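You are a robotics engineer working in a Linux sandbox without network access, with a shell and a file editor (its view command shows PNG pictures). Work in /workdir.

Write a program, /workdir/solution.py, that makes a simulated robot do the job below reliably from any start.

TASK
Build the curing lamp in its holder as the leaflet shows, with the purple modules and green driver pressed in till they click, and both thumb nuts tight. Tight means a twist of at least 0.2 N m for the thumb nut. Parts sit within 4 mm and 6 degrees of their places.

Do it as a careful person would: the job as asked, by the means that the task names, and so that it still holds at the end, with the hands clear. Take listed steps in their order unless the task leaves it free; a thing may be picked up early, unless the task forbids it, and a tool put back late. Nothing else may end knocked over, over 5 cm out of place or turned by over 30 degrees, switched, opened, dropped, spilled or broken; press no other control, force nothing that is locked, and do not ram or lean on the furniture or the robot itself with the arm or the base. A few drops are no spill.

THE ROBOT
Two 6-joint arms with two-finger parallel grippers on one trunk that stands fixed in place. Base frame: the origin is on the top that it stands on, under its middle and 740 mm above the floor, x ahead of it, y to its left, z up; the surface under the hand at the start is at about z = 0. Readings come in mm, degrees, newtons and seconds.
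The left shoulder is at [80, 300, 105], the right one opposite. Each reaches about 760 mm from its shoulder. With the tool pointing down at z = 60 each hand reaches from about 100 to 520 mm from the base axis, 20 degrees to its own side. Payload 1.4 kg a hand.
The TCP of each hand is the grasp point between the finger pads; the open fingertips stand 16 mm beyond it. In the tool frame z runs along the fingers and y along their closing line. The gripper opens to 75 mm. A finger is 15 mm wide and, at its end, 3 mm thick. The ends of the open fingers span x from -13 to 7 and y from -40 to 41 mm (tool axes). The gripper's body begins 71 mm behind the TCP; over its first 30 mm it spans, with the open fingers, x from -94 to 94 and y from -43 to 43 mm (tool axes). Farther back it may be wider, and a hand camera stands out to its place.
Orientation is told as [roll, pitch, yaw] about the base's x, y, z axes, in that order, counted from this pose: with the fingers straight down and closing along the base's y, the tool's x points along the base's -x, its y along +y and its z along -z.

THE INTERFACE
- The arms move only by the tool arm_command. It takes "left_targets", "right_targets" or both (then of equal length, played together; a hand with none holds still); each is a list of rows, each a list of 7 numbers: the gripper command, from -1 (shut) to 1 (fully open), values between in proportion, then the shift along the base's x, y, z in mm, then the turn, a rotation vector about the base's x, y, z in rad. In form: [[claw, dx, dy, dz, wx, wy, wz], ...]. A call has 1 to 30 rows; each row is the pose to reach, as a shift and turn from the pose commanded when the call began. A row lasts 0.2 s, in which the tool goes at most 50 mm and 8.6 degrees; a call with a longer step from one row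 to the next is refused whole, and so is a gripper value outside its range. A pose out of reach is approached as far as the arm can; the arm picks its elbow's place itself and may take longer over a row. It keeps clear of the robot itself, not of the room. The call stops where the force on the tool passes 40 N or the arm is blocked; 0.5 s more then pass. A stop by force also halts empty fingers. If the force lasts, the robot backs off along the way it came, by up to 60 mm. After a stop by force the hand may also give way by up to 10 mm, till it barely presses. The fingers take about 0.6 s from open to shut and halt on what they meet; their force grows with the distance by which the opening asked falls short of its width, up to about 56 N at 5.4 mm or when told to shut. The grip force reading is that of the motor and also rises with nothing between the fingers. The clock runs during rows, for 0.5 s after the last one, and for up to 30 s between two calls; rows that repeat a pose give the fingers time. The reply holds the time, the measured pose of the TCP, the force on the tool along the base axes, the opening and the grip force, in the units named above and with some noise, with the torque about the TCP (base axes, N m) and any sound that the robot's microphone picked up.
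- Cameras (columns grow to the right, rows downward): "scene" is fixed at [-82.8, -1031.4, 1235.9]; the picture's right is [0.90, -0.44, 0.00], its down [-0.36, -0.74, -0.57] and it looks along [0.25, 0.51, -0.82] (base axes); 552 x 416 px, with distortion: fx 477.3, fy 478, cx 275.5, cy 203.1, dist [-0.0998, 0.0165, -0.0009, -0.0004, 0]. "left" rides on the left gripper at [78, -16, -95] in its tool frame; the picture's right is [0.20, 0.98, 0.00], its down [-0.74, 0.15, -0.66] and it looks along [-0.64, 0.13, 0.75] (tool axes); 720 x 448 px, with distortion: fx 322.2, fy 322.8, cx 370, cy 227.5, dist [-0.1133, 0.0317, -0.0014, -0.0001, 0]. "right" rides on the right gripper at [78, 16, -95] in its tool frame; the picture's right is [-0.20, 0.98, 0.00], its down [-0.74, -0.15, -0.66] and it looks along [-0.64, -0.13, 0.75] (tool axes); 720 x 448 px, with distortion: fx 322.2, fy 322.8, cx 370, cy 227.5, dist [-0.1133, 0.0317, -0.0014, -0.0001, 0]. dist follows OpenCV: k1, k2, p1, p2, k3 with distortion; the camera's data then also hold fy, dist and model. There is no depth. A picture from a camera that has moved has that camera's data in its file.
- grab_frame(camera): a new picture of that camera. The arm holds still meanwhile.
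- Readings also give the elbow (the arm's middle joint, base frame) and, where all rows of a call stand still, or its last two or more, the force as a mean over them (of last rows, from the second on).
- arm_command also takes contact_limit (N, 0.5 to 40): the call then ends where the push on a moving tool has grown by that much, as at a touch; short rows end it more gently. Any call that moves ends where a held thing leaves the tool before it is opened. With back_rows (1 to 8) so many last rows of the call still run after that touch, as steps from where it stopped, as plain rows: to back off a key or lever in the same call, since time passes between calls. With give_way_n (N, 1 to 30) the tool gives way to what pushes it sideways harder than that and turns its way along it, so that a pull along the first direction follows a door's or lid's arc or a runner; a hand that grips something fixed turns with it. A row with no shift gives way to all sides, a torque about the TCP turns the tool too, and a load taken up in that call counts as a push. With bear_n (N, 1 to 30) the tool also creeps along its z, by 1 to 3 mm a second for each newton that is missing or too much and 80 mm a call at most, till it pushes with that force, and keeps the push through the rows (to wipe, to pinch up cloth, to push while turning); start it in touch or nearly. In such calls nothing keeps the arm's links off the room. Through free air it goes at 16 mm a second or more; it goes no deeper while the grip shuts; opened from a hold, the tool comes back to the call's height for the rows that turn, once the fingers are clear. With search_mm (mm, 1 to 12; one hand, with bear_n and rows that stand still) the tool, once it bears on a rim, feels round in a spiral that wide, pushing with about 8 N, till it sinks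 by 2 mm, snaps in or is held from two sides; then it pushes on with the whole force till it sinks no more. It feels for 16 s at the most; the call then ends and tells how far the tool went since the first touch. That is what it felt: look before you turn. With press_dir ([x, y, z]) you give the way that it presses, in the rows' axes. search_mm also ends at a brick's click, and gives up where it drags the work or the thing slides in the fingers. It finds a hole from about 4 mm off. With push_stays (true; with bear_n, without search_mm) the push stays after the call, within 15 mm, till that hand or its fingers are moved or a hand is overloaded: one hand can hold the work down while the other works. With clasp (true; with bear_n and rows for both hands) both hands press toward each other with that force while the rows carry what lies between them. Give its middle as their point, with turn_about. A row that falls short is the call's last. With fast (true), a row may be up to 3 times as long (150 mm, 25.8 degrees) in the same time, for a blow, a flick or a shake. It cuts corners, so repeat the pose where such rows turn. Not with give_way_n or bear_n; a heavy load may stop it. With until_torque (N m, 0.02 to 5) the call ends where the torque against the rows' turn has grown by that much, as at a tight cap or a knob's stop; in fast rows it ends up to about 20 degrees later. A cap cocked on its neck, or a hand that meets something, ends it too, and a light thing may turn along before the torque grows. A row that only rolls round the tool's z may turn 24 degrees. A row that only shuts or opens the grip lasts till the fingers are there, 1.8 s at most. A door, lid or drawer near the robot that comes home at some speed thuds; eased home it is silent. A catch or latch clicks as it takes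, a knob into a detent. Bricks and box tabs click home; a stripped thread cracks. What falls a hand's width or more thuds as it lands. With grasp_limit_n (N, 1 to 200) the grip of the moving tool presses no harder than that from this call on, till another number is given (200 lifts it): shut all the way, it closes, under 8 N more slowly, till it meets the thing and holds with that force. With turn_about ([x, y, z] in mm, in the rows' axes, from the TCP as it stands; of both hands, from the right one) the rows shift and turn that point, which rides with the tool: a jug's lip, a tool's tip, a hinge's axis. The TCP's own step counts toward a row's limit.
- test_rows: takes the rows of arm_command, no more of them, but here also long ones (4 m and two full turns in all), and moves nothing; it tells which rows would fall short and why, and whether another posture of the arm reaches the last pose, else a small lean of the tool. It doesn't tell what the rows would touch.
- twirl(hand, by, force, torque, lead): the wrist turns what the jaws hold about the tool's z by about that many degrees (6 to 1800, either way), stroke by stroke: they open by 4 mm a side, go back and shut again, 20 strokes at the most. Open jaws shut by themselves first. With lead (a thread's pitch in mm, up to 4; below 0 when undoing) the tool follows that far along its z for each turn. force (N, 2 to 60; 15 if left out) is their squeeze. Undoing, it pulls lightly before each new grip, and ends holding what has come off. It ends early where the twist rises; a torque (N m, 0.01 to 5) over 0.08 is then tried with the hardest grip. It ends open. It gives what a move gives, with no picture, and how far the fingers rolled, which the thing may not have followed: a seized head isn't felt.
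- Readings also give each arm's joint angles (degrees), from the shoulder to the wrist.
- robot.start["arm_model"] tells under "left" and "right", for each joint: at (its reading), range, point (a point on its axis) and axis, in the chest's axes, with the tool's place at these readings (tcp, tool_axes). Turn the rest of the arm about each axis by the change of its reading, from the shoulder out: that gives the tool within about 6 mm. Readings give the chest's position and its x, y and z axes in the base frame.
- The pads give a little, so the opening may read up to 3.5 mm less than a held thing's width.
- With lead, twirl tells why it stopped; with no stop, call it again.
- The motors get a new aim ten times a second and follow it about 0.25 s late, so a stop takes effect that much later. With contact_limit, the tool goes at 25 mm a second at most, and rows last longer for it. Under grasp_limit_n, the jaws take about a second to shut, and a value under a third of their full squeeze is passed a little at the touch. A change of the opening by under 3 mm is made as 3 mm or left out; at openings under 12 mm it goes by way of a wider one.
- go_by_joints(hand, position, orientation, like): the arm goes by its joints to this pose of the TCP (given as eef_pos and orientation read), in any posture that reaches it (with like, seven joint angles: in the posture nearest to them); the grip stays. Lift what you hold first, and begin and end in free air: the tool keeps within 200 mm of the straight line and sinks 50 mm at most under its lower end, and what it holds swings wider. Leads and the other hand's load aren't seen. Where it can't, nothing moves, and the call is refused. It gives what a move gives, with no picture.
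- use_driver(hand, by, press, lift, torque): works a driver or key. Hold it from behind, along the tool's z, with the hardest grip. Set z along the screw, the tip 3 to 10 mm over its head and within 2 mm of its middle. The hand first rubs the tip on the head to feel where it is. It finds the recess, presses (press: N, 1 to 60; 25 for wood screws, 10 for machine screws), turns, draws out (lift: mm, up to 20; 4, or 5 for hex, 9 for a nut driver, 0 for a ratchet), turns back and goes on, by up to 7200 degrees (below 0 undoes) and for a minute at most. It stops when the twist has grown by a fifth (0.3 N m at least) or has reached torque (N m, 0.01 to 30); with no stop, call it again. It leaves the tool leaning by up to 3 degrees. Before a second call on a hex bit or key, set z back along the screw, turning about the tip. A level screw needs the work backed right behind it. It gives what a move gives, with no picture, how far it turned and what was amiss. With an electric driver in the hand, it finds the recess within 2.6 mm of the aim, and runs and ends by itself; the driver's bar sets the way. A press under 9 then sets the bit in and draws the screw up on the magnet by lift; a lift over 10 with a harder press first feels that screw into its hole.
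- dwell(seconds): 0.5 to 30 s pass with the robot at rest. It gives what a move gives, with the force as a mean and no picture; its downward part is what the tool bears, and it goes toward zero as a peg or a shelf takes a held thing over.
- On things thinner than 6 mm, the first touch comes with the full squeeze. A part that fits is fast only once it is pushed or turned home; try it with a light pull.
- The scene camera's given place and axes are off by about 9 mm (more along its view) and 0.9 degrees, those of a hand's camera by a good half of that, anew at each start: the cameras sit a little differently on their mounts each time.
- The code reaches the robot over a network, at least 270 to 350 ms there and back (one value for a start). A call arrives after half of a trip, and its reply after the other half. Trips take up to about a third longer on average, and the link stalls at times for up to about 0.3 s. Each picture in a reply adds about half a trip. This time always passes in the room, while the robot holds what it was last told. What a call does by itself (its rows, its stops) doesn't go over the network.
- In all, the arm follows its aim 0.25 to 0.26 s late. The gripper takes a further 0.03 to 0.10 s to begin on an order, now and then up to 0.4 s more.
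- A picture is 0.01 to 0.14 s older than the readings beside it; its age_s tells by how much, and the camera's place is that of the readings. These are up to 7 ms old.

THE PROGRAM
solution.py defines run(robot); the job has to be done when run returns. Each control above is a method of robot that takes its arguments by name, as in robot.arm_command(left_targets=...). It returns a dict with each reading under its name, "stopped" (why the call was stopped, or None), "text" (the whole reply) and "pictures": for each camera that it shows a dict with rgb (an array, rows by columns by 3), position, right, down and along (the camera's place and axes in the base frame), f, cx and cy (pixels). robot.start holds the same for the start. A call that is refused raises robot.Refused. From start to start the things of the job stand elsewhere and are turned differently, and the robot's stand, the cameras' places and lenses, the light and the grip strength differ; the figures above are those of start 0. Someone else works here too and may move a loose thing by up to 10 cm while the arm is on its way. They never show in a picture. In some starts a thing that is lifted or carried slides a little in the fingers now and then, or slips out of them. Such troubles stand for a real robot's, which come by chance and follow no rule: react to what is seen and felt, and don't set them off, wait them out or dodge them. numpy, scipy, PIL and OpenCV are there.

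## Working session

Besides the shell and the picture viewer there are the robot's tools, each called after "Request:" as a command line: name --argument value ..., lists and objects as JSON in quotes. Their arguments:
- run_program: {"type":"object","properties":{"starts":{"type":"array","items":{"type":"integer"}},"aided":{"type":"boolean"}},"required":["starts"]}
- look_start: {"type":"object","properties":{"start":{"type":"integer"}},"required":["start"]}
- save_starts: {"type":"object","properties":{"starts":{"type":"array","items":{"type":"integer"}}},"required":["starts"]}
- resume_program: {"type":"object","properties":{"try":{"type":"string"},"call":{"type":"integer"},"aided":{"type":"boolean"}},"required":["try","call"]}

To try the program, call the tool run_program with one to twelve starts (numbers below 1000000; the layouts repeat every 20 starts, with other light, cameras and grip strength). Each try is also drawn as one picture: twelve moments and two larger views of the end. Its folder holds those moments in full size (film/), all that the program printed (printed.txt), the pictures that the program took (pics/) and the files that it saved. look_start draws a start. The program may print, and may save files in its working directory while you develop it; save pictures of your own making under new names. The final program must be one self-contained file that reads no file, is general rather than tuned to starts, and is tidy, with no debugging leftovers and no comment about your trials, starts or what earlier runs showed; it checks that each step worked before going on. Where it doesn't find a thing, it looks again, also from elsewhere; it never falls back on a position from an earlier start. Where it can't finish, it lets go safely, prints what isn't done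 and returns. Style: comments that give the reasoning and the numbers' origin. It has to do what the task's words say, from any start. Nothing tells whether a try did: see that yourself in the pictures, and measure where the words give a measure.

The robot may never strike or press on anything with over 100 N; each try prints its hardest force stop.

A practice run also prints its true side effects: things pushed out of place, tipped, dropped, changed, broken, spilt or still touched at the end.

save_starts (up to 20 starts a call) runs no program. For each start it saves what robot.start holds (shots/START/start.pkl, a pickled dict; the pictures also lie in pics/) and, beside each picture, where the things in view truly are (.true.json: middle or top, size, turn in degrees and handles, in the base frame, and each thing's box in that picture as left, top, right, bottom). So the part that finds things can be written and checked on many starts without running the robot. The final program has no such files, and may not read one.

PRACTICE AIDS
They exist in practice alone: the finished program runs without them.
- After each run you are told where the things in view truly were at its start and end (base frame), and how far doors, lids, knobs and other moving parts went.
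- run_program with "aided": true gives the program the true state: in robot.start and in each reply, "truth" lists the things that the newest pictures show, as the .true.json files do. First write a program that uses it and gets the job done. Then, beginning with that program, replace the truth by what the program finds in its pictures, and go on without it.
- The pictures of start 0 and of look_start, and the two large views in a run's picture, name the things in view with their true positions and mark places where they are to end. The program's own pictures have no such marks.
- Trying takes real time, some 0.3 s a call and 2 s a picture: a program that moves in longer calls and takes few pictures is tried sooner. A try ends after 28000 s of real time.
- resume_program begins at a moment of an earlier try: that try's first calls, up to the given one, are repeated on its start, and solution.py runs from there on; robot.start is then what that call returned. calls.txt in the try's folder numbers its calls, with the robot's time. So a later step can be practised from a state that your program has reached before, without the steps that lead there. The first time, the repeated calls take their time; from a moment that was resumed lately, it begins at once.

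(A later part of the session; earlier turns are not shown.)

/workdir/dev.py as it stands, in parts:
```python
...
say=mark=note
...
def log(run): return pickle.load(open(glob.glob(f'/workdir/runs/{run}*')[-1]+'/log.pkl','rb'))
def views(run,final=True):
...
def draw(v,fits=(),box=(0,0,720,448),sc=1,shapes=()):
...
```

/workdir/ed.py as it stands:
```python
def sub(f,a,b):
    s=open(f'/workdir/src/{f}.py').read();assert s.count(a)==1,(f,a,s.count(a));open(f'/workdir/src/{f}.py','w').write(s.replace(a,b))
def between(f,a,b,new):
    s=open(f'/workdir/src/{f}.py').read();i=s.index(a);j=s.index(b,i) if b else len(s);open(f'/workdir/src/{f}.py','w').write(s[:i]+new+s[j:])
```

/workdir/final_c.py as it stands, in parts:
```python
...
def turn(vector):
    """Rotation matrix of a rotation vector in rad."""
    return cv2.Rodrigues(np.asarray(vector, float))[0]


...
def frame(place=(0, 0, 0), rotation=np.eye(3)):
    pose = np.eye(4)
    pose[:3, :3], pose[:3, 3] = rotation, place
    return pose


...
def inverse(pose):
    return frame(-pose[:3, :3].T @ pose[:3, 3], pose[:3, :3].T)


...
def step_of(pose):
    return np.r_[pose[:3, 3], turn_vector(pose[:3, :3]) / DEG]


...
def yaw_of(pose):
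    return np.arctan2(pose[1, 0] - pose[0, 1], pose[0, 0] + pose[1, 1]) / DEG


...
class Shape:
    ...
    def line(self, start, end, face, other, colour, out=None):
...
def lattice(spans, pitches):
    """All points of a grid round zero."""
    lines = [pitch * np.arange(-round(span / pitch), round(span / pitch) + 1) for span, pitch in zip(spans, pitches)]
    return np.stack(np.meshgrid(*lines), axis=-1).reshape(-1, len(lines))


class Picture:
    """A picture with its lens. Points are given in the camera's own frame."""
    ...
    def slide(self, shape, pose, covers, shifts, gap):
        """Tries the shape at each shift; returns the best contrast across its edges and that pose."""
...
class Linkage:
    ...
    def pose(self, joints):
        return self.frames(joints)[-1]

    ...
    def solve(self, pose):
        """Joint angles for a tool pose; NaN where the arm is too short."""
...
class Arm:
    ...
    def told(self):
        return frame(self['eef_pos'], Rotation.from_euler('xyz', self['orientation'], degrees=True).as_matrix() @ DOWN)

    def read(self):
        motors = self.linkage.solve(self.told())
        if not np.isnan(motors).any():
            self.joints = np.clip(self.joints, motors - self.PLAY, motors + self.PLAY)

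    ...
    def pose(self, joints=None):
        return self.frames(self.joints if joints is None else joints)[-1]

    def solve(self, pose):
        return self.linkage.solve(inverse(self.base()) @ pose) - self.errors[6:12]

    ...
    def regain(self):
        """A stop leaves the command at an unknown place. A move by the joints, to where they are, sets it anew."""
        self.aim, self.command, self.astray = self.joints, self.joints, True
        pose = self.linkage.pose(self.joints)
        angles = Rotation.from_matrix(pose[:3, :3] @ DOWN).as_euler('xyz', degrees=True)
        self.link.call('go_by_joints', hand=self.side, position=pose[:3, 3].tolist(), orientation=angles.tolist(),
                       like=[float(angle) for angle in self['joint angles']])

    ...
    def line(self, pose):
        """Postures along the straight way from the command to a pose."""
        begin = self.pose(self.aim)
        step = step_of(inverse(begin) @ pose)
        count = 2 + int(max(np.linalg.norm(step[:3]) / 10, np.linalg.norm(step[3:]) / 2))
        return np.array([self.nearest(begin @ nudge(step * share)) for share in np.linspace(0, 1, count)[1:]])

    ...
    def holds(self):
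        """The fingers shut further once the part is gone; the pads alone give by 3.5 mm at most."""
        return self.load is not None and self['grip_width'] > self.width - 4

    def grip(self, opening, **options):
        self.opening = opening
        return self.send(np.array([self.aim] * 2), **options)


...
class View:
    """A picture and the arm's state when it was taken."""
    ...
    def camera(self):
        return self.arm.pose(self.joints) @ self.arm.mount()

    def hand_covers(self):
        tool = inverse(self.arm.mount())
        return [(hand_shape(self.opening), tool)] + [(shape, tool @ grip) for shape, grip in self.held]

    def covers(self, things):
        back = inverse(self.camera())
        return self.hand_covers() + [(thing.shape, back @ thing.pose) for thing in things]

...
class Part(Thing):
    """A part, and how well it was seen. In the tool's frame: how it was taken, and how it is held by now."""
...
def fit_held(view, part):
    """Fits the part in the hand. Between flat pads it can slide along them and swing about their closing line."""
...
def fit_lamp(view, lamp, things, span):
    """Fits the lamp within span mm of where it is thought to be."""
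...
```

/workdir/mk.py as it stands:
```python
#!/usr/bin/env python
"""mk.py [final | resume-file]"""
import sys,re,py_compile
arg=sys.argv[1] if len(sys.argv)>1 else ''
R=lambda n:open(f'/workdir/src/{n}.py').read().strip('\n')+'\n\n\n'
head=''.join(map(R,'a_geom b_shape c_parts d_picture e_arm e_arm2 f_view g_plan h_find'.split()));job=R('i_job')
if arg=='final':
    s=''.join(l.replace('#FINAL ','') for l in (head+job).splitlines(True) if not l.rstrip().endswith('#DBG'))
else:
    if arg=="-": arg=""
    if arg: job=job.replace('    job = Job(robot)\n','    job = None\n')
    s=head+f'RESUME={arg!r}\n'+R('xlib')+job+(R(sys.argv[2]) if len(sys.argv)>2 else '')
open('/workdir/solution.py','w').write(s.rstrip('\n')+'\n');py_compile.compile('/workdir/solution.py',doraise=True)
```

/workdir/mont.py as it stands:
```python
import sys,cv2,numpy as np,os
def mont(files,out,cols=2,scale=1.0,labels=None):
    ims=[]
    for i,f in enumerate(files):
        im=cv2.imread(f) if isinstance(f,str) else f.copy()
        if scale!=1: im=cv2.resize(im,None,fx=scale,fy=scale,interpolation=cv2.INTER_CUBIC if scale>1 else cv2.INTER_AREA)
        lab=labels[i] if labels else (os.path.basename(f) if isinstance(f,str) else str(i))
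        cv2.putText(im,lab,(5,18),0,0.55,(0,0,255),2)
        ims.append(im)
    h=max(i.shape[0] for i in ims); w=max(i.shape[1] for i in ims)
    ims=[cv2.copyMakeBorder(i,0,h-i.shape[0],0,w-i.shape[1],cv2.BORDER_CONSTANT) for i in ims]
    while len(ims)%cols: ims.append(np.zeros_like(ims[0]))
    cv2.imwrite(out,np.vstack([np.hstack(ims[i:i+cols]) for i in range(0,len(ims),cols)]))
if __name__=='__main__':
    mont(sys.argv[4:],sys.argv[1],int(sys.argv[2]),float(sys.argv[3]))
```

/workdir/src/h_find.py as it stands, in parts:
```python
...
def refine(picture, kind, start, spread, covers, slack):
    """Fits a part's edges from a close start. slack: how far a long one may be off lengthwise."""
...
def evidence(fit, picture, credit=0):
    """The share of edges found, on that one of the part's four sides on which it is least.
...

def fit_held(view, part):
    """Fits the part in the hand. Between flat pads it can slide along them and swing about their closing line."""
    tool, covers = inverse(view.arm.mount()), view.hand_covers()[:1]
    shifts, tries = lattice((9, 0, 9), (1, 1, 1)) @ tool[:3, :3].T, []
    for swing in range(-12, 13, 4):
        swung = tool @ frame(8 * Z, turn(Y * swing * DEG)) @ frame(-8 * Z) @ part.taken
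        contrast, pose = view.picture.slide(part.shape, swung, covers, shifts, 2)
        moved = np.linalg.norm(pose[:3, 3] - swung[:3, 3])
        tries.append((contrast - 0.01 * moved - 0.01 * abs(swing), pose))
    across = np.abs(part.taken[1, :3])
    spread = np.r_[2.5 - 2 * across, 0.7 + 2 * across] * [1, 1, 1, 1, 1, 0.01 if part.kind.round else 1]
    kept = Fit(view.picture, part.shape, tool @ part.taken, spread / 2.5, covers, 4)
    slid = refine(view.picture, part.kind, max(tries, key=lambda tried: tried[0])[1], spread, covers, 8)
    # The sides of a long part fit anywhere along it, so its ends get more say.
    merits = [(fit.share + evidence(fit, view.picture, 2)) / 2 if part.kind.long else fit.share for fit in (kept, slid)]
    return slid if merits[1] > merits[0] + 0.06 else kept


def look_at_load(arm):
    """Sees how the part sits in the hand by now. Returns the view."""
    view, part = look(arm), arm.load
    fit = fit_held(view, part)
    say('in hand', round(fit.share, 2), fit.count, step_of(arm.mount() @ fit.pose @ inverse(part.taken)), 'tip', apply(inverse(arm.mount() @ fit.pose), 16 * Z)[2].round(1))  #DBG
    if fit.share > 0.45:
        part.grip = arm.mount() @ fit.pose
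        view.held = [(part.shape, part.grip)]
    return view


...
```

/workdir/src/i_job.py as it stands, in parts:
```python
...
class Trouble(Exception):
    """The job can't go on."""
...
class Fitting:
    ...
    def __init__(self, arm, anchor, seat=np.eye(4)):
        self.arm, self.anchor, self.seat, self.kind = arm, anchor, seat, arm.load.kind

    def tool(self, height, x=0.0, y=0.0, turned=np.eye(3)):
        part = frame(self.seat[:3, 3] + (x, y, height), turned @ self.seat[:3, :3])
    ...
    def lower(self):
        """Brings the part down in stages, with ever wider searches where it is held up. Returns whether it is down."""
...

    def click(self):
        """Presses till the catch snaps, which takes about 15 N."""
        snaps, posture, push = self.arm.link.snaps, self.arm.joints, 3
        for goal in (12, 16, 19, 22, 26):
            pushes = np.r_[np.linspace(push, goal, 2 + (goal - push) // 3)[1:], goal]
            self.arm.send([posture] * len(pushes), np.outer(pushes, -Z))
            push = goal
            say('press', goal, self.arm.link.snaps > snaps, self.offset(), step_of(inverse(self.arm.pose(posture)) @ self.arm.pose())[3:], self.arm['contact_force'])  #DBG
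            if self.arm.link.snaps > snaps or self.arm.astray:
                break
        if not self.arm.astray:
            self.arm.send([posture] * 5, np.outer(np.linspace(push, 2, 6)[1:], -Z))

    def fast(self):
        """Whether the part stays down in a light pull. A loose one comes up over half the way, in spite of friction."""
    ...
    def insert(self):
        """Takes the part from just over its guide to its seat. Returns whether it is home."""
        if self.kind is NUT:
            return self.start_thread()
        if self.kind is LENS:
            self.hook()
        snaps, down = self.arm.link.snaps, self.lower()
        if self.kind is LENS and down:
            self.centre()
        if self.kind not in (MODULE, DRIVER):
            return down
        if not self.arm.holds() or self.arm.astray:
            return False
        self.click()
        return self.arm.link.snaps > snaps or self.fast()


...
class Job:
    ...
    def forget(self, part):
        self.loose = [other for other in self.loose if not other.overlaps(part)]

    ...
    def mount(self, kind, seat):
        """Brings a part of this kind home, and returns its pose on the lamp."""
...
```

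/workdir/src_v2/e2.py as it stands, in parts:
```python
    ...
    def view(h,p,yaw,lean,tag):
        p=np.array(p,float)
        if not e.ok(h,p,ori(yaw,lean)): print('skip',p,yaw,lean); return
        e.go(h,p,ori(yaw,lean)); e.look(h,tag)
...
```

```bash
cd /workdir; cat > t64.py <<'EOF'
from dev import *
from PIL import Image
V=views('050_start409')
over=[v for v in V if v.kind is DRIVER and v.part][0]
arm=over.arm;ims=[]
def load(n):
    d=json.load(open(f'runs/049_start409/pics/{n}_right.json'));d['rgb']=np.array(Image.open(f'runs/049_start409/pics/{n}_right.png').convert('RGB'));return d
lamp=over.lamp
print('lamp',lamp.pose[:3,3])
for n in ('138','144','151','183'):
    d=load(n);told=Picture(d).told@inverse(arm.seat)
    arm.joints=arm.linkage.solve(told)
    held=n in('144','151')
    arm.load=Part(DRIVER,None) if held else None
    if held: arm.load.grip=over.part.grip.copy();arm.load.taken=over.part.taken.copy()
    arm.link.reply=dict(over.d['reply']);
    if not held: arm.link.reply['right_grip_width']=60 if n=='138' else 54
    v=View(arm,d);fits=[]
    print(n,'tool',arm.pose()[:3,3],yaw_of(arm.pose()),arm.joints)
    if held:
        f=fit_held(v,arm.load);fits.append(f);grip=arm.mount()@f.pose
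        print(' held',f.share,f.count,step_of(grip@inverse(arm.load.taken)))
        v.held=[(DRIVER.shape,grip)]
    if n!='138':
        f=fit_lamp(v,lamp,[],7);fits.append(f);print(' lamp',f.share,f.count,step_of(inverse(lamp.pose)@v.camera()@f.pose))
        lp=v.camera()@f.pose
    if held: print(' part in lamp',step_of(inverse(lp)@arm.pose()@grip))
    if n=='183':
        e=f.pose@frame((0,STEPS[3][1],STEPS[3][2]));g=Fit(v.picture,DRIVER.shape,e,(2,2,2,3,3,3),v.covers([]),6);fits.append(g);print(' seated',g.share,step_of(inverse(e)@g.pose))
    ims.append(draw(v,fits,(200,0,520,300),2.5))
for v in V:
    if v.kind is DRIVER and v.part:
        print('050',v.call,v.arm.pose(v.joints)[:3,3],v.joints);ims.append(draw(v,[],(200,0,520,300),2.5))
print(STEPS[3][1:],DRIVER.guide,DRIVER.size)
cv2.imwrite('v/m.png',cv2.resize(np.vstack([np.hstack(ims[:3]),np.hstack(ims[3:6])]),None,fx=.7,fy=.7,interpolation=cv2.INTER_AREA))
EOF
python t64.py
```

```text
lamp [ 311.49 -301.34    0.11]
138 tool [ 184.85 -647.78   42.71] 133.1671144542304 [-68.64  32.66  81.09  66.27  90.14  -9.47]
144 tool [ 311.91 -402.54  104.35] 118.27815553307549 [ -12.93   -2.72  112.18   70.87   89.5  -101.77]
 held 0.3112244897959184 61 [ 7.21 -0.11  0.49 -0.03 -1.16 -0.06]
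 lamp 0.8615819209039548 305 [ 0.69 -2.2  -0.19 -0.    0.04  0.16]
 part in lamp [  -0.15 -105.39   71.46    1.05   -0.15   -0.25]
151 tool [ 311.69 -403.     99.88] -147.62880124050662 [ -12.81   -3.58  114.12   68.77   89.87 -101.7 ]
 held 0.29081632653061223 57 [ 6.91 -0.17 -0.8  -0.18  0.35 -0.  ]
 lamp 0.8170731707317073 268 [ 0.75 -2.72 -1.05 -0.03  0.07  0.08]
 part in lamp [   0.19 -106.27   69.16   -1.01   -0.95   -0.19]
183 tool [ 312.62 -405.59  154.51] 98.23426337451195 [ -12.8    -2.61  100.88   81.71   90.64 -101.28]
 lamp 0.7538759689922481 389 [ 0.12 -2.18 -0.15  0.05  0.03  0.01]
 seated 1.0 [-0.7  -0.09  1.4  -0.28  1.15  1.88]
050 123 [ 310.61 -403.41  104.57] [ -13.27   -2.76  112.14   71.08   89.35 -101.6 ]
050 125 [ 311.83 -403.43   85.83] [ -12.95   -1.75  115.52   66.98   89.78 -101.56]
(-100.0, 45.7) 4.6 [44. 26. 36.]
```

View /workdir/v/m.png

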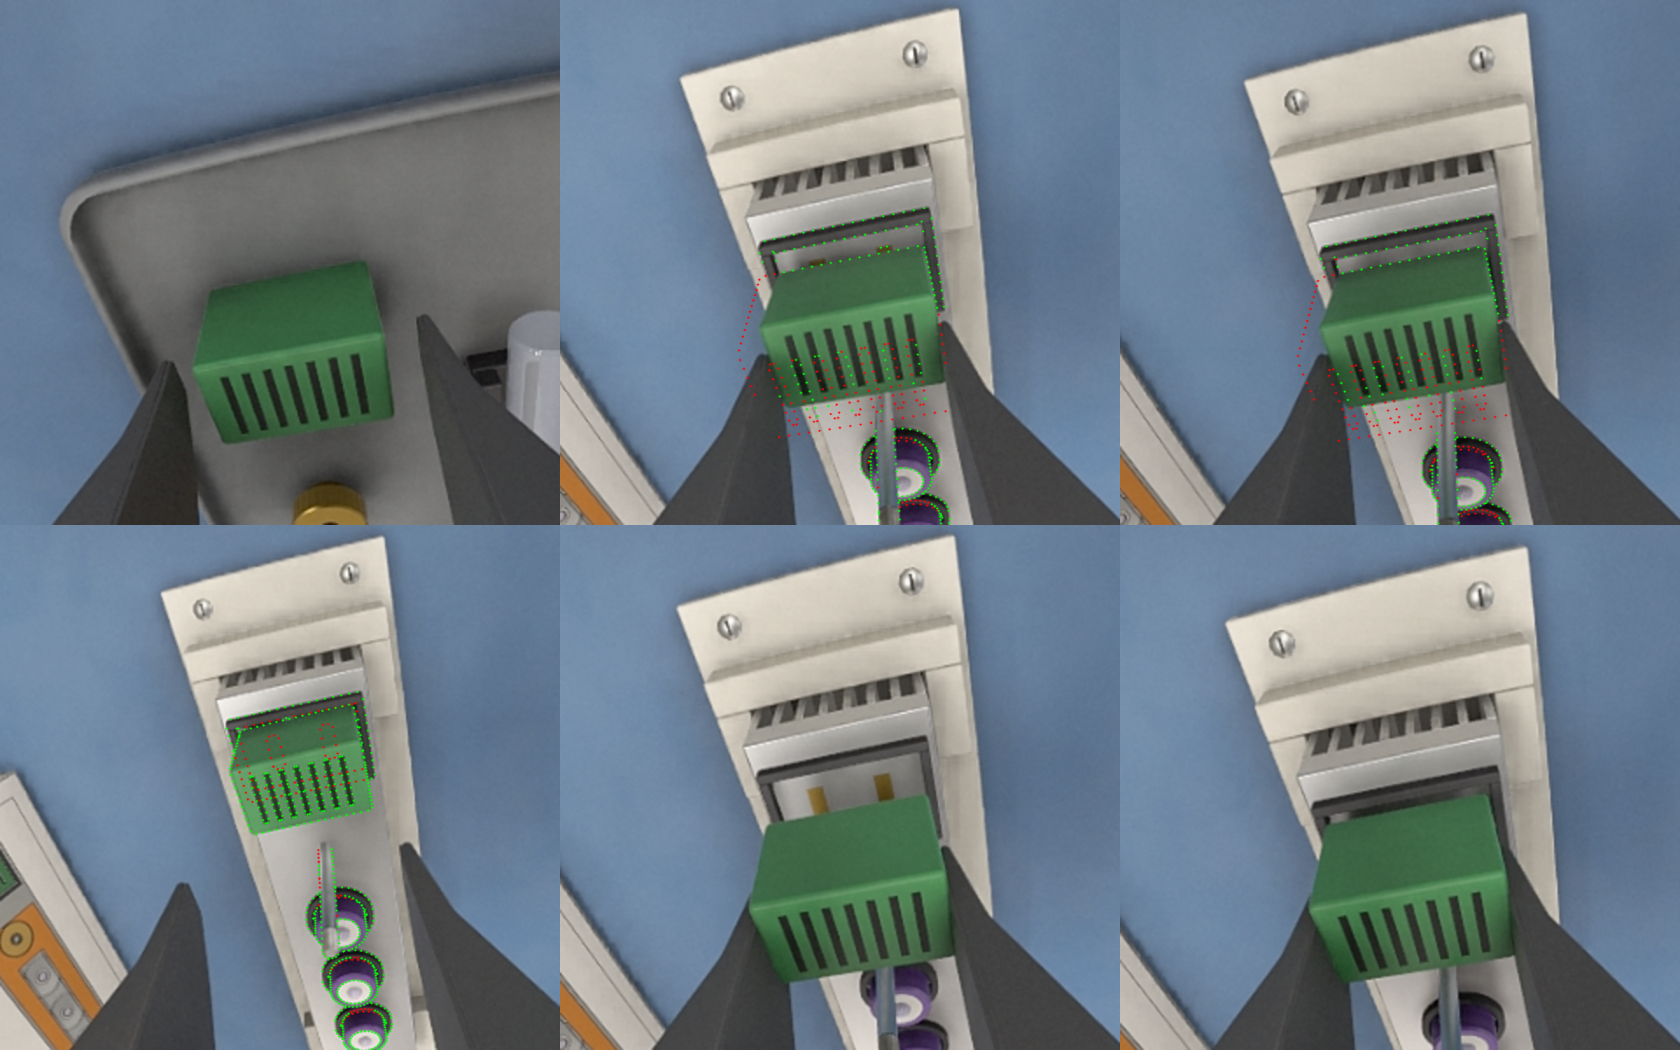

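```bash
cd /workdir; cat src/x12.py src/x11.py; sed -n 1,154p src/c_parts.py | grep -n "Kind(\|class Kind" -A3 | head -70; for f in runs/0[34]*/say.txt runs/050*/say.txt; do awk -v f=$f '/^== /{k=$2"_"$3} /^in hand/{if($3<0.62)print f,k,$0}' $f; done | cut -c1-150 | head -50
```

```text
_restore=restore
def restore(job,robot):
    job=_restore(job,robot)
    for p in job.loose: p.merit-=1.5
    return job
_lower=Fitting.lower
def lower(self):
    if self.kind.long: say('FAKE SLIDE');self.arm.load.grip=shifted(self.arm.load.grip,-(6 if self.kind is HOUSING else 4)*Z)
    return _lower(self)
Fitting.lower=lower
_tighten=Job.mount
def mount(self,kind,seat):
    if kind is NUT: raise Trouble('test ends')
    return _tighten(self,kind,seat)
Job.mount=mount
runs/039_start95/say.txt housing_right in hand 0.55 109 [-0.6 -0.   4.9 -0.  -0.6 -0. ] tip 19.2
runs/048_start308/say.txt rod_lens in hand 0.53 46 [-0.1  0.2  0.3  0.1  0.3  0. ] tip 5.4
```

```bash
cd /workdir; cat src/c_parts.py | sed -n 95,154p; sed -n 1,60p src/g_plan.py
```

```text
        shape.circle(at(0, side * 78, 56), 3.96, DARK, mark=True)
    return shape


def hood_shape():
    shape = Shape(3)
    for side in (-1, 1):
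        shape.box((-24.9, side * 58, 19.45), (24.9, side * 91.9, 23.85), ORANGE)
        shape.box((side * 12, -58, 19.45), (side * 24.9, 58, 23.85), ORANGE)
        shape.box((side * 20.8, -59.2, 0), (side * 25, 59.2, 19.45), ORANGE)
        shape.circle(at(0, side * 78, 23.85), 3.86, DARK, mark=True)
    return shape


def lens_shape():
    shape = Shape(2)
    shape.roller((0, -66.7, 10), (0, 66.7, 10), 9.86, PALE)
    return shape


def snag_shape():
    """Stands for whatever a fingertip has landed on."""
    shape = Shape()
    shape.box((-5, -5, -6), (5, 5, 0))
    return shape


def finger_shape(opening):
    """Both fingers in the tool's frame: wedges whose side toward the camera is upright."""
    shape = Shape(1.5)
    # Cross sections: z, the two ends in x, and the two faces in y beyond half the opening.
    sections = ((15.95, (6.2, -5.7), (-0.1, 2.8)), (-10.7, (6.2, -29.1), (0.7, 7.55)),
                (-48.0, (6.2, -62.3), (3.25, 23.1)))
    for side in (-1, 1):
        corners = [[(x, side * (opening / 2 + y), z) for x in xs for y in ys] for z, xs, ys in sections]
        shape.fill(corners[0] + corners[1], DARK)
        shape.fill(corners[1] + corners[2], DARK)
    x, _, z = shape.samples[:, 0].T
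    shape.samples = shape.samples[(z > -47) & (x > -42) & (np.abs(z + 10.7) > 0.01)]  # the rest is hidden
    return shape


@lru_cache(maxsize=None)
def hand_shape(opening):
    """The fingers with their slides, the gripper's body and the wrist."""
    shape = finger_shape(opening)
    for side in (-1, 1):
        shape.box((-72, side * opening / 2, -47), (8, side * (opening / 2 + 27), -62))
    shape.box((-94, -66, -60), (10, 66, -110))
    shape.box((-94, -50, -110), (10, 50, -270))
    return shape


def camera_shape():
    shape = Shape()
    shape.fill([(x, y, z) for x, z in ((10, -110), (62, -105), (95, -79), (110, -98), (77, -135), (10, -150))
                for y in (-42, 42)])
    return shape


# ---------------------------------------------------------------------------
# Kinds of part, and the choice of arm and grasp
# ---------------------------------------------------------------------------


class Kind:
    """What the job needs to know of a kind of part.

    size: along x, y and z. colour: weights whose sum is lower on its top than round it.
    tip: height of the fingertips over the foot in a grasp, so that they clear what the
    part goes into. guide: height over its seat at which that begins to guide it.
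    weight: in N, from how far it makes the arm sag. grasps: yaws of the hand to the
    part, none if it is round. squeeze: in N; thin walls get less than the full grip.
    """

    def __init__(self, name, shape, size, colour, tip, guide, weight, grasps=(), squeeze=200):
        self.name, self.shape, self.size, self.colour = name, shape, np.array(size, float), colour
        self.tip, self.guide, self.weight, self.squeeze = tip, guide, weight, squeeze
        self.round, self.long, self.grasps = not grasps, size[1] > 100, grasps or (0,)
        self.turns = range(0, 360, 15 if self.round else 180)  # all look alike


MODULE = Kind('light module', module_shape(), (24, 24, 14), PURPLE, 8, 3.5, 0.1)
DRIVER = Kind('driver', driver_shape(), (44, 26, 36), GREEN, 16, 4.6, 0.6, (0, 90))
REFLECTOR = Kind('reflector', reflector_shape(), (33, 33, 28), BRIGHT, 14, 9.5, 0.2, squeeze=30)
HOUSING = Kind('housing', housing_shape(), (50, 184, 56), DARK, 15, STUD_TOP - DECK, 2.6, (90,))
LENS = Kind('rod lens', lens_shape(), (20, 135, 20), PALE, 4.5, 18.75, 1.0, (90,))
HOOD = Kind('hood', hood_shape(), (50, 184, 24), ORANGE, 7, 19, 0.6, (90,))
NUT = Kind('thumb nut', nut_shape(), (26, 26, 16), GOLD, 7, 2, 0.3)


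# The leaflet's steps: the kind of part, and where along the base and how high its foot comes to rest.
STEPS = ([(MODULE, y, DECK) for y in SOCKETS] + [(DRIVER, DRIVER_SOCKET, DECK)]
         + [(REFLECTOR, y, 50.5) for y in SOCKETS]
         + [(HOUSING, MIDDLE, DECK), (LENS, MIDDLE, 82), (HOOD, MIDDLE, 83)]
         + [(NUT, y, STUD_TOP - 0.5) for y in STUDS])


class Thing:
    def __init__(self, shape, pose):
        self.shape, self.pose = shape, pose


class Part(Thing):
    """A part, and how well it was seen. In the tool's frame: how it was taken, and how it is held by now."""

    DOUBTFUL = -0.7  # a merit below that of any clear sighting

    def __init__(self, kind, pose, merit=0.0):
        super().__init__(kind.shape, pose)
        self.kind, self.merit, self.taken, self.grip = kind, merit, None, None

    def overlaps(self, other):
        """Whether the two would fill the same place, so that one sighting is old or false."""
        spines, room = [], -6  # mm that sightings may err by
        for part in (self, other):
            half = part.kind.size[:2] / 2
            spines.append(apply(part.pose, np.outer(np.linspace(-1, 1, 15), [*(half - half.min()), 0]))[:, :2])
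            room += half.min()
        return np.linalg.norm(spines[0][:, None] - spines[1], axis=-1).min() < room
```

```bash
cd /workdir; cp -r src src_v3; cat > /tmp/e.py <<'EOF'
from ed import *
s=open('src/h_find.py').read()
a=s.index('def fit_held');b=s.index('def look_at_load')
s=s[:a]+'''def fit_held(view, part):
    """Fits the part in the hand. Between flat pads it can slide along them and swing about their closing line."""
    def merit(fit):  # the sides of a long part fit anywhere along it, so its ends get more say
        return (fit.share + evidence(fit, view.picture, 2)) / 2 if part.kind.long else fit.share

    tool, covers, across = inverse(view.arm.mount()), view.hand_covers()[:1], np.abs(part.taken[1, :3])
    spread = np.r_[2.5 - 2 * across, 0.7 + 2 * across] * [1, 1, 1, 1, 1, 0.01 if part.kind.round else 1]
    best = Fit(view.picture, part.shape, tool @ part.taken, spread / 2.5, covers, 4)
    for depth in np.arange(0, part.kind.size[2] - part.kind.tip + 4, 12):  # it may hang on by its very top
        shifts, tries = (lattice((9, 0, 9), (1, 1, 1)) + depth * Z) @ tool[:3, :3].T, []
        for swing in range(-12, 13, 4):
            swung = tool @ frame(8 * Z, turn(Y * swing * DEG)) @ frame(-8 * Z) @ part.taken
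            contrast, pose = view.picture.slide(part.shape, swung, covers, shifts, 2)
            moved = np.linalg.norm(pose[:3, 3] - swung[:3, 3])
            tries.append((contrast - 0.01 * moved - 0.01 * abs(swing), pose))
        slid = refine(view.picture, part.kind, max(tries, key=lambda tried: tried[0])[1], spread, covers, 8)
        if merit(slid) > merit(best) + (0.15 if depth else 0.06):
            best = slid
        if merit(best) > 0.8:
            break
    return best


'''+s[b:]
open('src/h_find.py','w').write(s)
sub('i_job',"""        self.arm, self.anchor, self.seat, self.kind = arm, anchor, seat, arm.load.kind
""","""        self.arm, self.anchor, self.seat, self.kind = arm, anchor, seat, arm.load.kind
        self.snaps = arm.link.snaps  # heard before this part's turn
""")
sub('i_job',"""    def click(self):
        \"\"\"Presses till the catch snaps, which takes about 15 N.\"\"\"
        snaps, posture, push = self.arm.link.snaps, self.arm.joints, 3
""","""    def clicked(self):
        return self.arm.link.snaps > self.snaps

    def click(self):
        \"\"\"Presses till the catch snaps, which takes about 15 N.\"\"\"
        posture, push = self.arm.joints, 3
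""")
sub('i_job',"say('press', goal, self.arm.link.snaps > snaps,","say('press', goal, self.clicked(),")
sub('i_job',"            if self.arm.link.snaps > snaps or self.arm.astray:","            if self.clicked() or self.arm.astray:")
sub('i_job',"        snaps, down = self.arm.link.snaps, self.lower()","        down = self.lower()")
sub('i_job',"""        if not self.arm.holds() or self.arm.astray:
            return False
        self.click()
        return self.arm.link.snaps > snaps or self.fast()
""","""        if self.arm.holds() and not self.arm.astray:
            self.click()
        return self.clicked()  # a pull wouldn't tell a part that is latched from one that is wedged
""")
EOF
PYTHONPATH=. python /tmp/e.py; python t64.py
cat > t65.py <<'EOF'
from dev import *
import multiprocessing as mp
old={};exec(open('src_v3/h_find.py').read().split('def fit_held')[1].split('def look_at_load')[0].join(['def fit_old','']),globals())
def one(run):
    out=[]
    for v in views(run):
        if v.part is None: continue
        v.arm.load=v.part
        a=fit_old(v,v.part);b=fit_held(v,v.part)
        d=step_of(inverse(a.pose)@b.pose)
        if np.abs(d).max()>0.01 or b.share<0.7: out.append((run,v.call,v.part.kind.name,round(a.share,2),round(b.share,2),d))
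    return out
runs=[d.split('/')[-1] for d in sorted(glob.glob('runs/04[3478]_*')+glob.glob('runs/039_*')) if glob.glob(d+'/log.pkl')]
with mp.Pool(4) as p:
    for o in p.imap(one,runs):
        for l in o: print(*l)
print(len(runs))
EOF
nproc; time timeout 500 python t65.py
```

```text
lamp [ 311.49 -301.34    0.11]
138 tool [ 184.85 -647.78   42.71] 133.1671144542304 [-68.64  32.66  81.09  66.27  90.14  -9.47]
144 tool [ 311.91 -402.54  104.35] 118.27815553307549 [ -12.93   -2.72  112.18   70.87   89.5  -101.77]
 held 1.0 190 [ 0.79 -0.12 18.91 -0.23 -6.71 -0.11]
 lamp 0.8672086720867209 320 [ 0.7  -2.25 -0.16 -0.01  0.04  0.17]
 part in lamp [ -0.17 -95.77  53.23   6.62   0.05  -0.21]
151 tool [ 311.69 -403.     99.88] -147.62880124050662 [ -12.81   -3.58  114.12   68.77   89.87 -101.7 ]
 held 0.968421052631579 184 [ 0.8  -0.11 18.84 -0.24 -7.29 -0.12]
 lamp 0.8163265306122449 280 [ 0.76 -2.74 -1.03 -0.04  0.06  0.09]
 part in lamp [  0.47 -95.98  49.66   6.63  -0.88  -0.02]
183 tool [ 312.62 -405.59  154.51] 98.23426337451195 [ -12.8    -2.61  100.88   81.71   90.64 -101.28]
 lamp 0.7538759689922481 389 [ 0.12 -2.18 -0.15  0.05  0.03  0.01]
 seated 1.0 [-0.7  -0.09  1.4  -0.28  1.15  1.88]
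050 123 [ 310.61 -403.41  104.57] [ -13.27   -2.76  112.14   71.08   89.35 -101.6 ]
050 125 [ 311.83 -403.43   85.83] [ -12.95   -1.75  115.52   66.98   89.78 -101.56]
(-100.0, 45.7) 4.6 [44. 26. 36.]
2
039_start95 238 housing 0.55 0.55 [0. 0. 0. 0. 0. 0.]
043_start214 308 thumb nut 0.68 0.68 [0. 0. 0. 0. 0. 0.]
043_start218 262 rod lens 0.67 0.67 [0. 0. 0. 0. 0. 0.]
047_start308 314 rod lens 0.7 0.7 [0. 0. 0. 0. 0. 0.]multiprocessing.pool.RemoteTraceback: 
"""
Traceback (most recent call last):
  File "/workdir/t65.py", line 6, in one
    for v in views(run):
             ~~~~~^^^^^
  File "/workdir/dev.py", line 15, in views
    if 'arm_model' not in start or len(start.get('pictures',{}))<3: start=log(sorted(glob.glob('/workdir/runs/*_'+run.split('_')[1]))[0].split('/')[-1])[0][1]
                                                                          ~~~^^^^^^^^^^^^^^^^^^^^^^^^^^^^^^^^^^^^^^^^^^^^^^^^^^^^^^^^^^^^^^^^^^^^^^^^^^^
  File "/workdir/dev.py", line 12, in log
    def log(run): return pickle.load(open(glob.glob(f'/workdir/runs/{run}*')[-1]+'/log.pkl','rb'))
                                     ~~~~^^^^^^^^^^^^^^^^^^^^^^^^^^^^^^^^^^^^^^^^^^^^^^^^^^^^^^^^
FileNotFoundError: [Errno 2] No such file or directory: '/workdir/runs/045_start308/log.pkl'
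"""

The above exception was the direct cause of the following exception:

Traceback (most recent call last):
  File "/workdir/t65.py", line 15, in <module>
    for o in p.imap(one,runs):
             ~~~~~~^^^^^^^^^^
FileNotFoundError: [Errno 2] No such file or directory: '/workdir/runs/045_start308/log.pkl'

real	0m50.132s
user	1m28.276s
sys	0m7.930s
```

View /workdir/v/m.png

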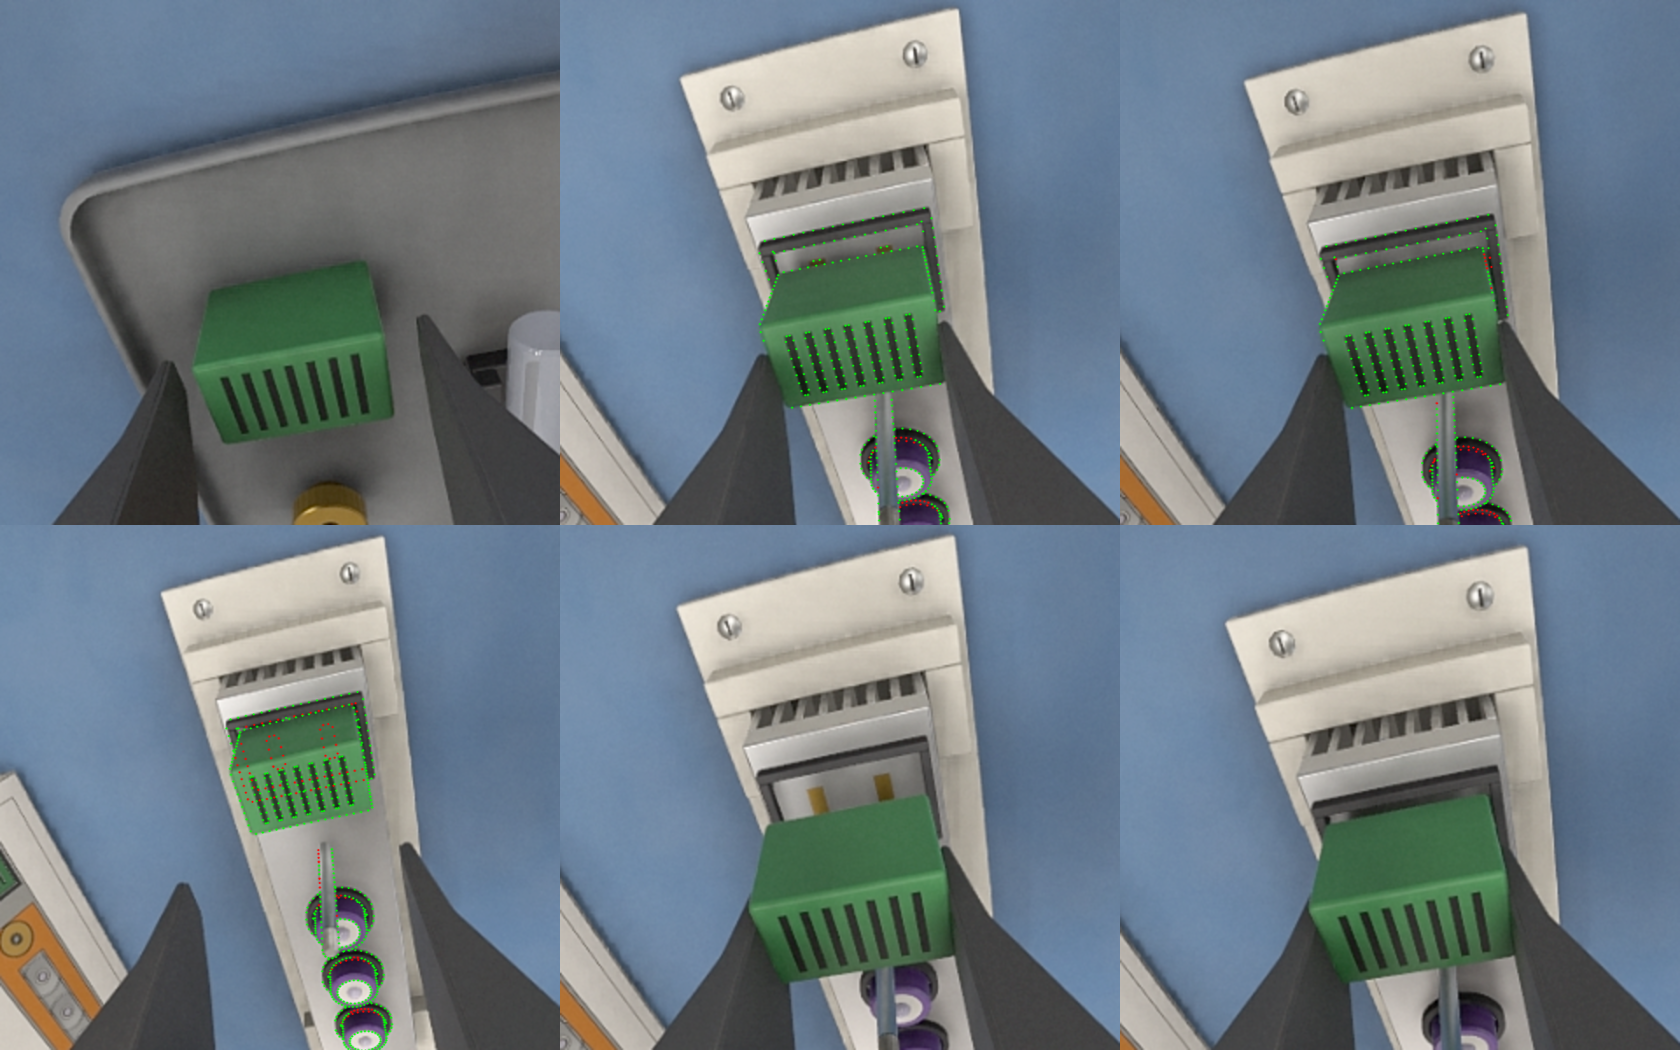

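```bash
cd /workdir; python - <<'EOF'
from dev import *
V=views('050_start409')
over=[v for v in V if v.kind is DRIVER and v.part][0]
near=[v for v in V if v.kind is DRIVER and not v.part and v.tag=='near'][0]
pose=[p for n,p in near.d['loose'] if n=='driver'][0]
open('src/x13.py','w').write(f'''_restore=restore
def restore(job,robot):
    job=_restore(job,robot)
    job.loose.insert(0,Part(DRIVER,np.array({pose.tolist()}),1.0))
    job.link.reply=robot.start
    for a in job.link.arms: a.read()
    return job
_pick=Job.pick;FIRST=[1]
def pick(self,way):
    if not FIRST: return _pick(self,way)
    FIRST.pop();arm,part=way.arm,way.part
    part.grip=part.taken=np.array({over.part.taken.tolist()})
    self.forget(part);arm.opening=0;arm.load=part;arm.width=43.1;arm.regain()
Job.pick=pick
_mount=Job.mount
def mount(self,kind,seat):
    if kind is REFLECTOR: raise Trouble('test ends')
    return _mount(self,kind,seat)
Job.mount=mount
''')
EOF
./mk.py /workdir/runs/050_start409/s106.pkl x13
```

```text
(no output)
```

Request:
resume_program --try "049_start409" --call 116 --aided true

```text
start 409: the program ran to its end; ended at 367 s after 18 calls; force stops 0; side effects: none; picture: runs/051_start409/film.png
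truly, at the start (base frame, mm): reflector middle [252.0, 121.0, 18.0], turned -103.0 degrees; reflector middle [235.0, 53.0, 18.0], turned -103.0 degrees; reflector middle [219.0, -16.0, 18.0], turned -103.0 degrees; lamp housing middle [308.0, 36.0, 32.0], turned -103.0 degrees; rod lens middle [280.0, -674.0, 22.0], turned 32.0 degrees; glare hood middle [340.0, -637.0, 16.0], turned -58.0 degrees; light module middle [186.0, 136.0, 11.0], turned -103.0 degrees; light module middle [170.0, 68.0, 11.0], turned -103.0 degrees; light module middle [154.0, 0.0, 11.0], turned -103.0 degrees; thumb nut middle [223.0, -715.0, 12.0], turned -58.0 degrees; thumb nut middle [260.0, -775.0, 12.0], turned -58.0 degrees; driver block middle [185.0, -645.0, 22.0], turned -58.0 degrees; finned lamp base middle [310.0, -300.0, 60.0], turned -90.0 degrees; leaflet middle [550.0, -192.0, 133.0], turned -90.0 degrees; kitting tray middle [243.0, 51.0, 7.0], turned -103.0 degrees; kitting tray middle [284.0, -672.0, 7.0], turned -58.0 degrees
truly, at the end (base frame, mm): reflector middle [252.0, 121.0, 18.0], turned -103.0 degrees; reflector middle [235.0, 53.0, 18.0], turned -103.0 degrees; reflector middle [219.0, -16.0, 18.0], turned -103.0 degrees; lamp housing middle [307.0, 36.0, 32.0], turned -103.0 degrees; rod lens middle [280.0, -674.0, 22.0], turned 33.0 degrees; glare hood middle [340.0, -637.0, 16.0], turned -58.0 degrees; light module middle [310.0, -235.0, 53.0], turned -163.0 degrees; light module middle [310.0, -315.0, 53.0], turned -163.0 degrees; light module middle [310.0, -275.0, 53.0], turned -134.0 degrees; thumb nut middle [223.0, -715.0, 12.0], turned -58.0 degrees; thumb nut middle [260.0, -775.0, 12.0], turned -58.0 degrees; driver block middle [310.0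, -400.0, 64.0], turned 90.0 degrees; lens cradle middle [280.0, -674.0, 12.0], turned -58.0 degrees; kitting tray middle [284.0, -672.0, 7.0], turned -58.0 degrees; finned lamp base middle [310.0, -300.0, 60.0], turned -90.0 degrees
Not done, as test ends: reflector, reflector, reflector, housing, rod lens, hood, thumb nut, thumb nut
left 8 call 121 t 358.9 cpu 2
```

```bash
cd /workdir; cat runs/051_start409/say.txt | cut -c1-200; echo; for s in 402; do grep -n go_by runs/049_start$s/calls.txt; ls runs/049_start$s/pics | grep -c png; done; for d in runs/049_*; do echo $d $(ls $d/pics | grep -c png) $(grep go_by $d/calls.txt | cut -d' ' -f1 | tr '\n' ' '); done
```

```text
== driver right lean 0 cost 9.3 [ 183.5 -648.6    5.9] merit 1.0 known 9 call 106 t 0 cpu 1
in hand 1.0 190 [ 0.8 -0.1 18.9 -0.3 -6.7 -0.1] tip 35.4
lamp 0.87 323 [ 0.4 -1.1  0.  -0.  -0.   0.2]
aligned [0.2 4.3 8.3]
in hand 1.0 190 [ 0.8 -0.1 18.9 -0.3 -6.7 -0.1] tip 35.4
lamp 0.85 267 [-0.1 -0.7 -0.1  0.  -0.  -0.2]
aligned [0.7 0.7 7.8]
sink -1 [0.2 0.2 0.8] [ 1.1 -0.2  5.2]
press 12 False [-0.6  1.2 -0. ] [-0.2 -0.3 -0. ] [-0.1 -0.6  9.7]
press 16 False [-1.   1.3 -0.3] [-0.3 -0.3 -0.1] [-1.  -0.2 14.3]
press 19 True [-1.3  1.6 -1.7] [-0.4 -0.4 -0.1] [-0.7  1.  16.5]
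lamp 0.87 368 [-0.5 -0.3  0.2  0.   0.  -0. ]
seated 1.0 189 [-0.3 -0.1  0.  -0.1  0.3 -0.1] ('TRUE', [310.0, -400.0, 64.0], 90.0, 0, 46.0)

371:371 940.0 s go_by_joints
422:422 1042.6 s go_by_joints
464:464 1133.8 s go_by_joints
88
runs/049_start400 86 364 432
runs/049_start401 89 423
runs/049_start402 88 371 422 464
runs/049_start403 88 347 419
runs/049_start404 86 371 459
runs/049_start405 103 371 477
runs/049_start406 87 356 430
runs/049_start407 87 417
runs/049_start408 92 363 433
runs/049_start409 104 353 416 487
runs/049_start413 95 382 450
runs/049_start419 87 368 437
```

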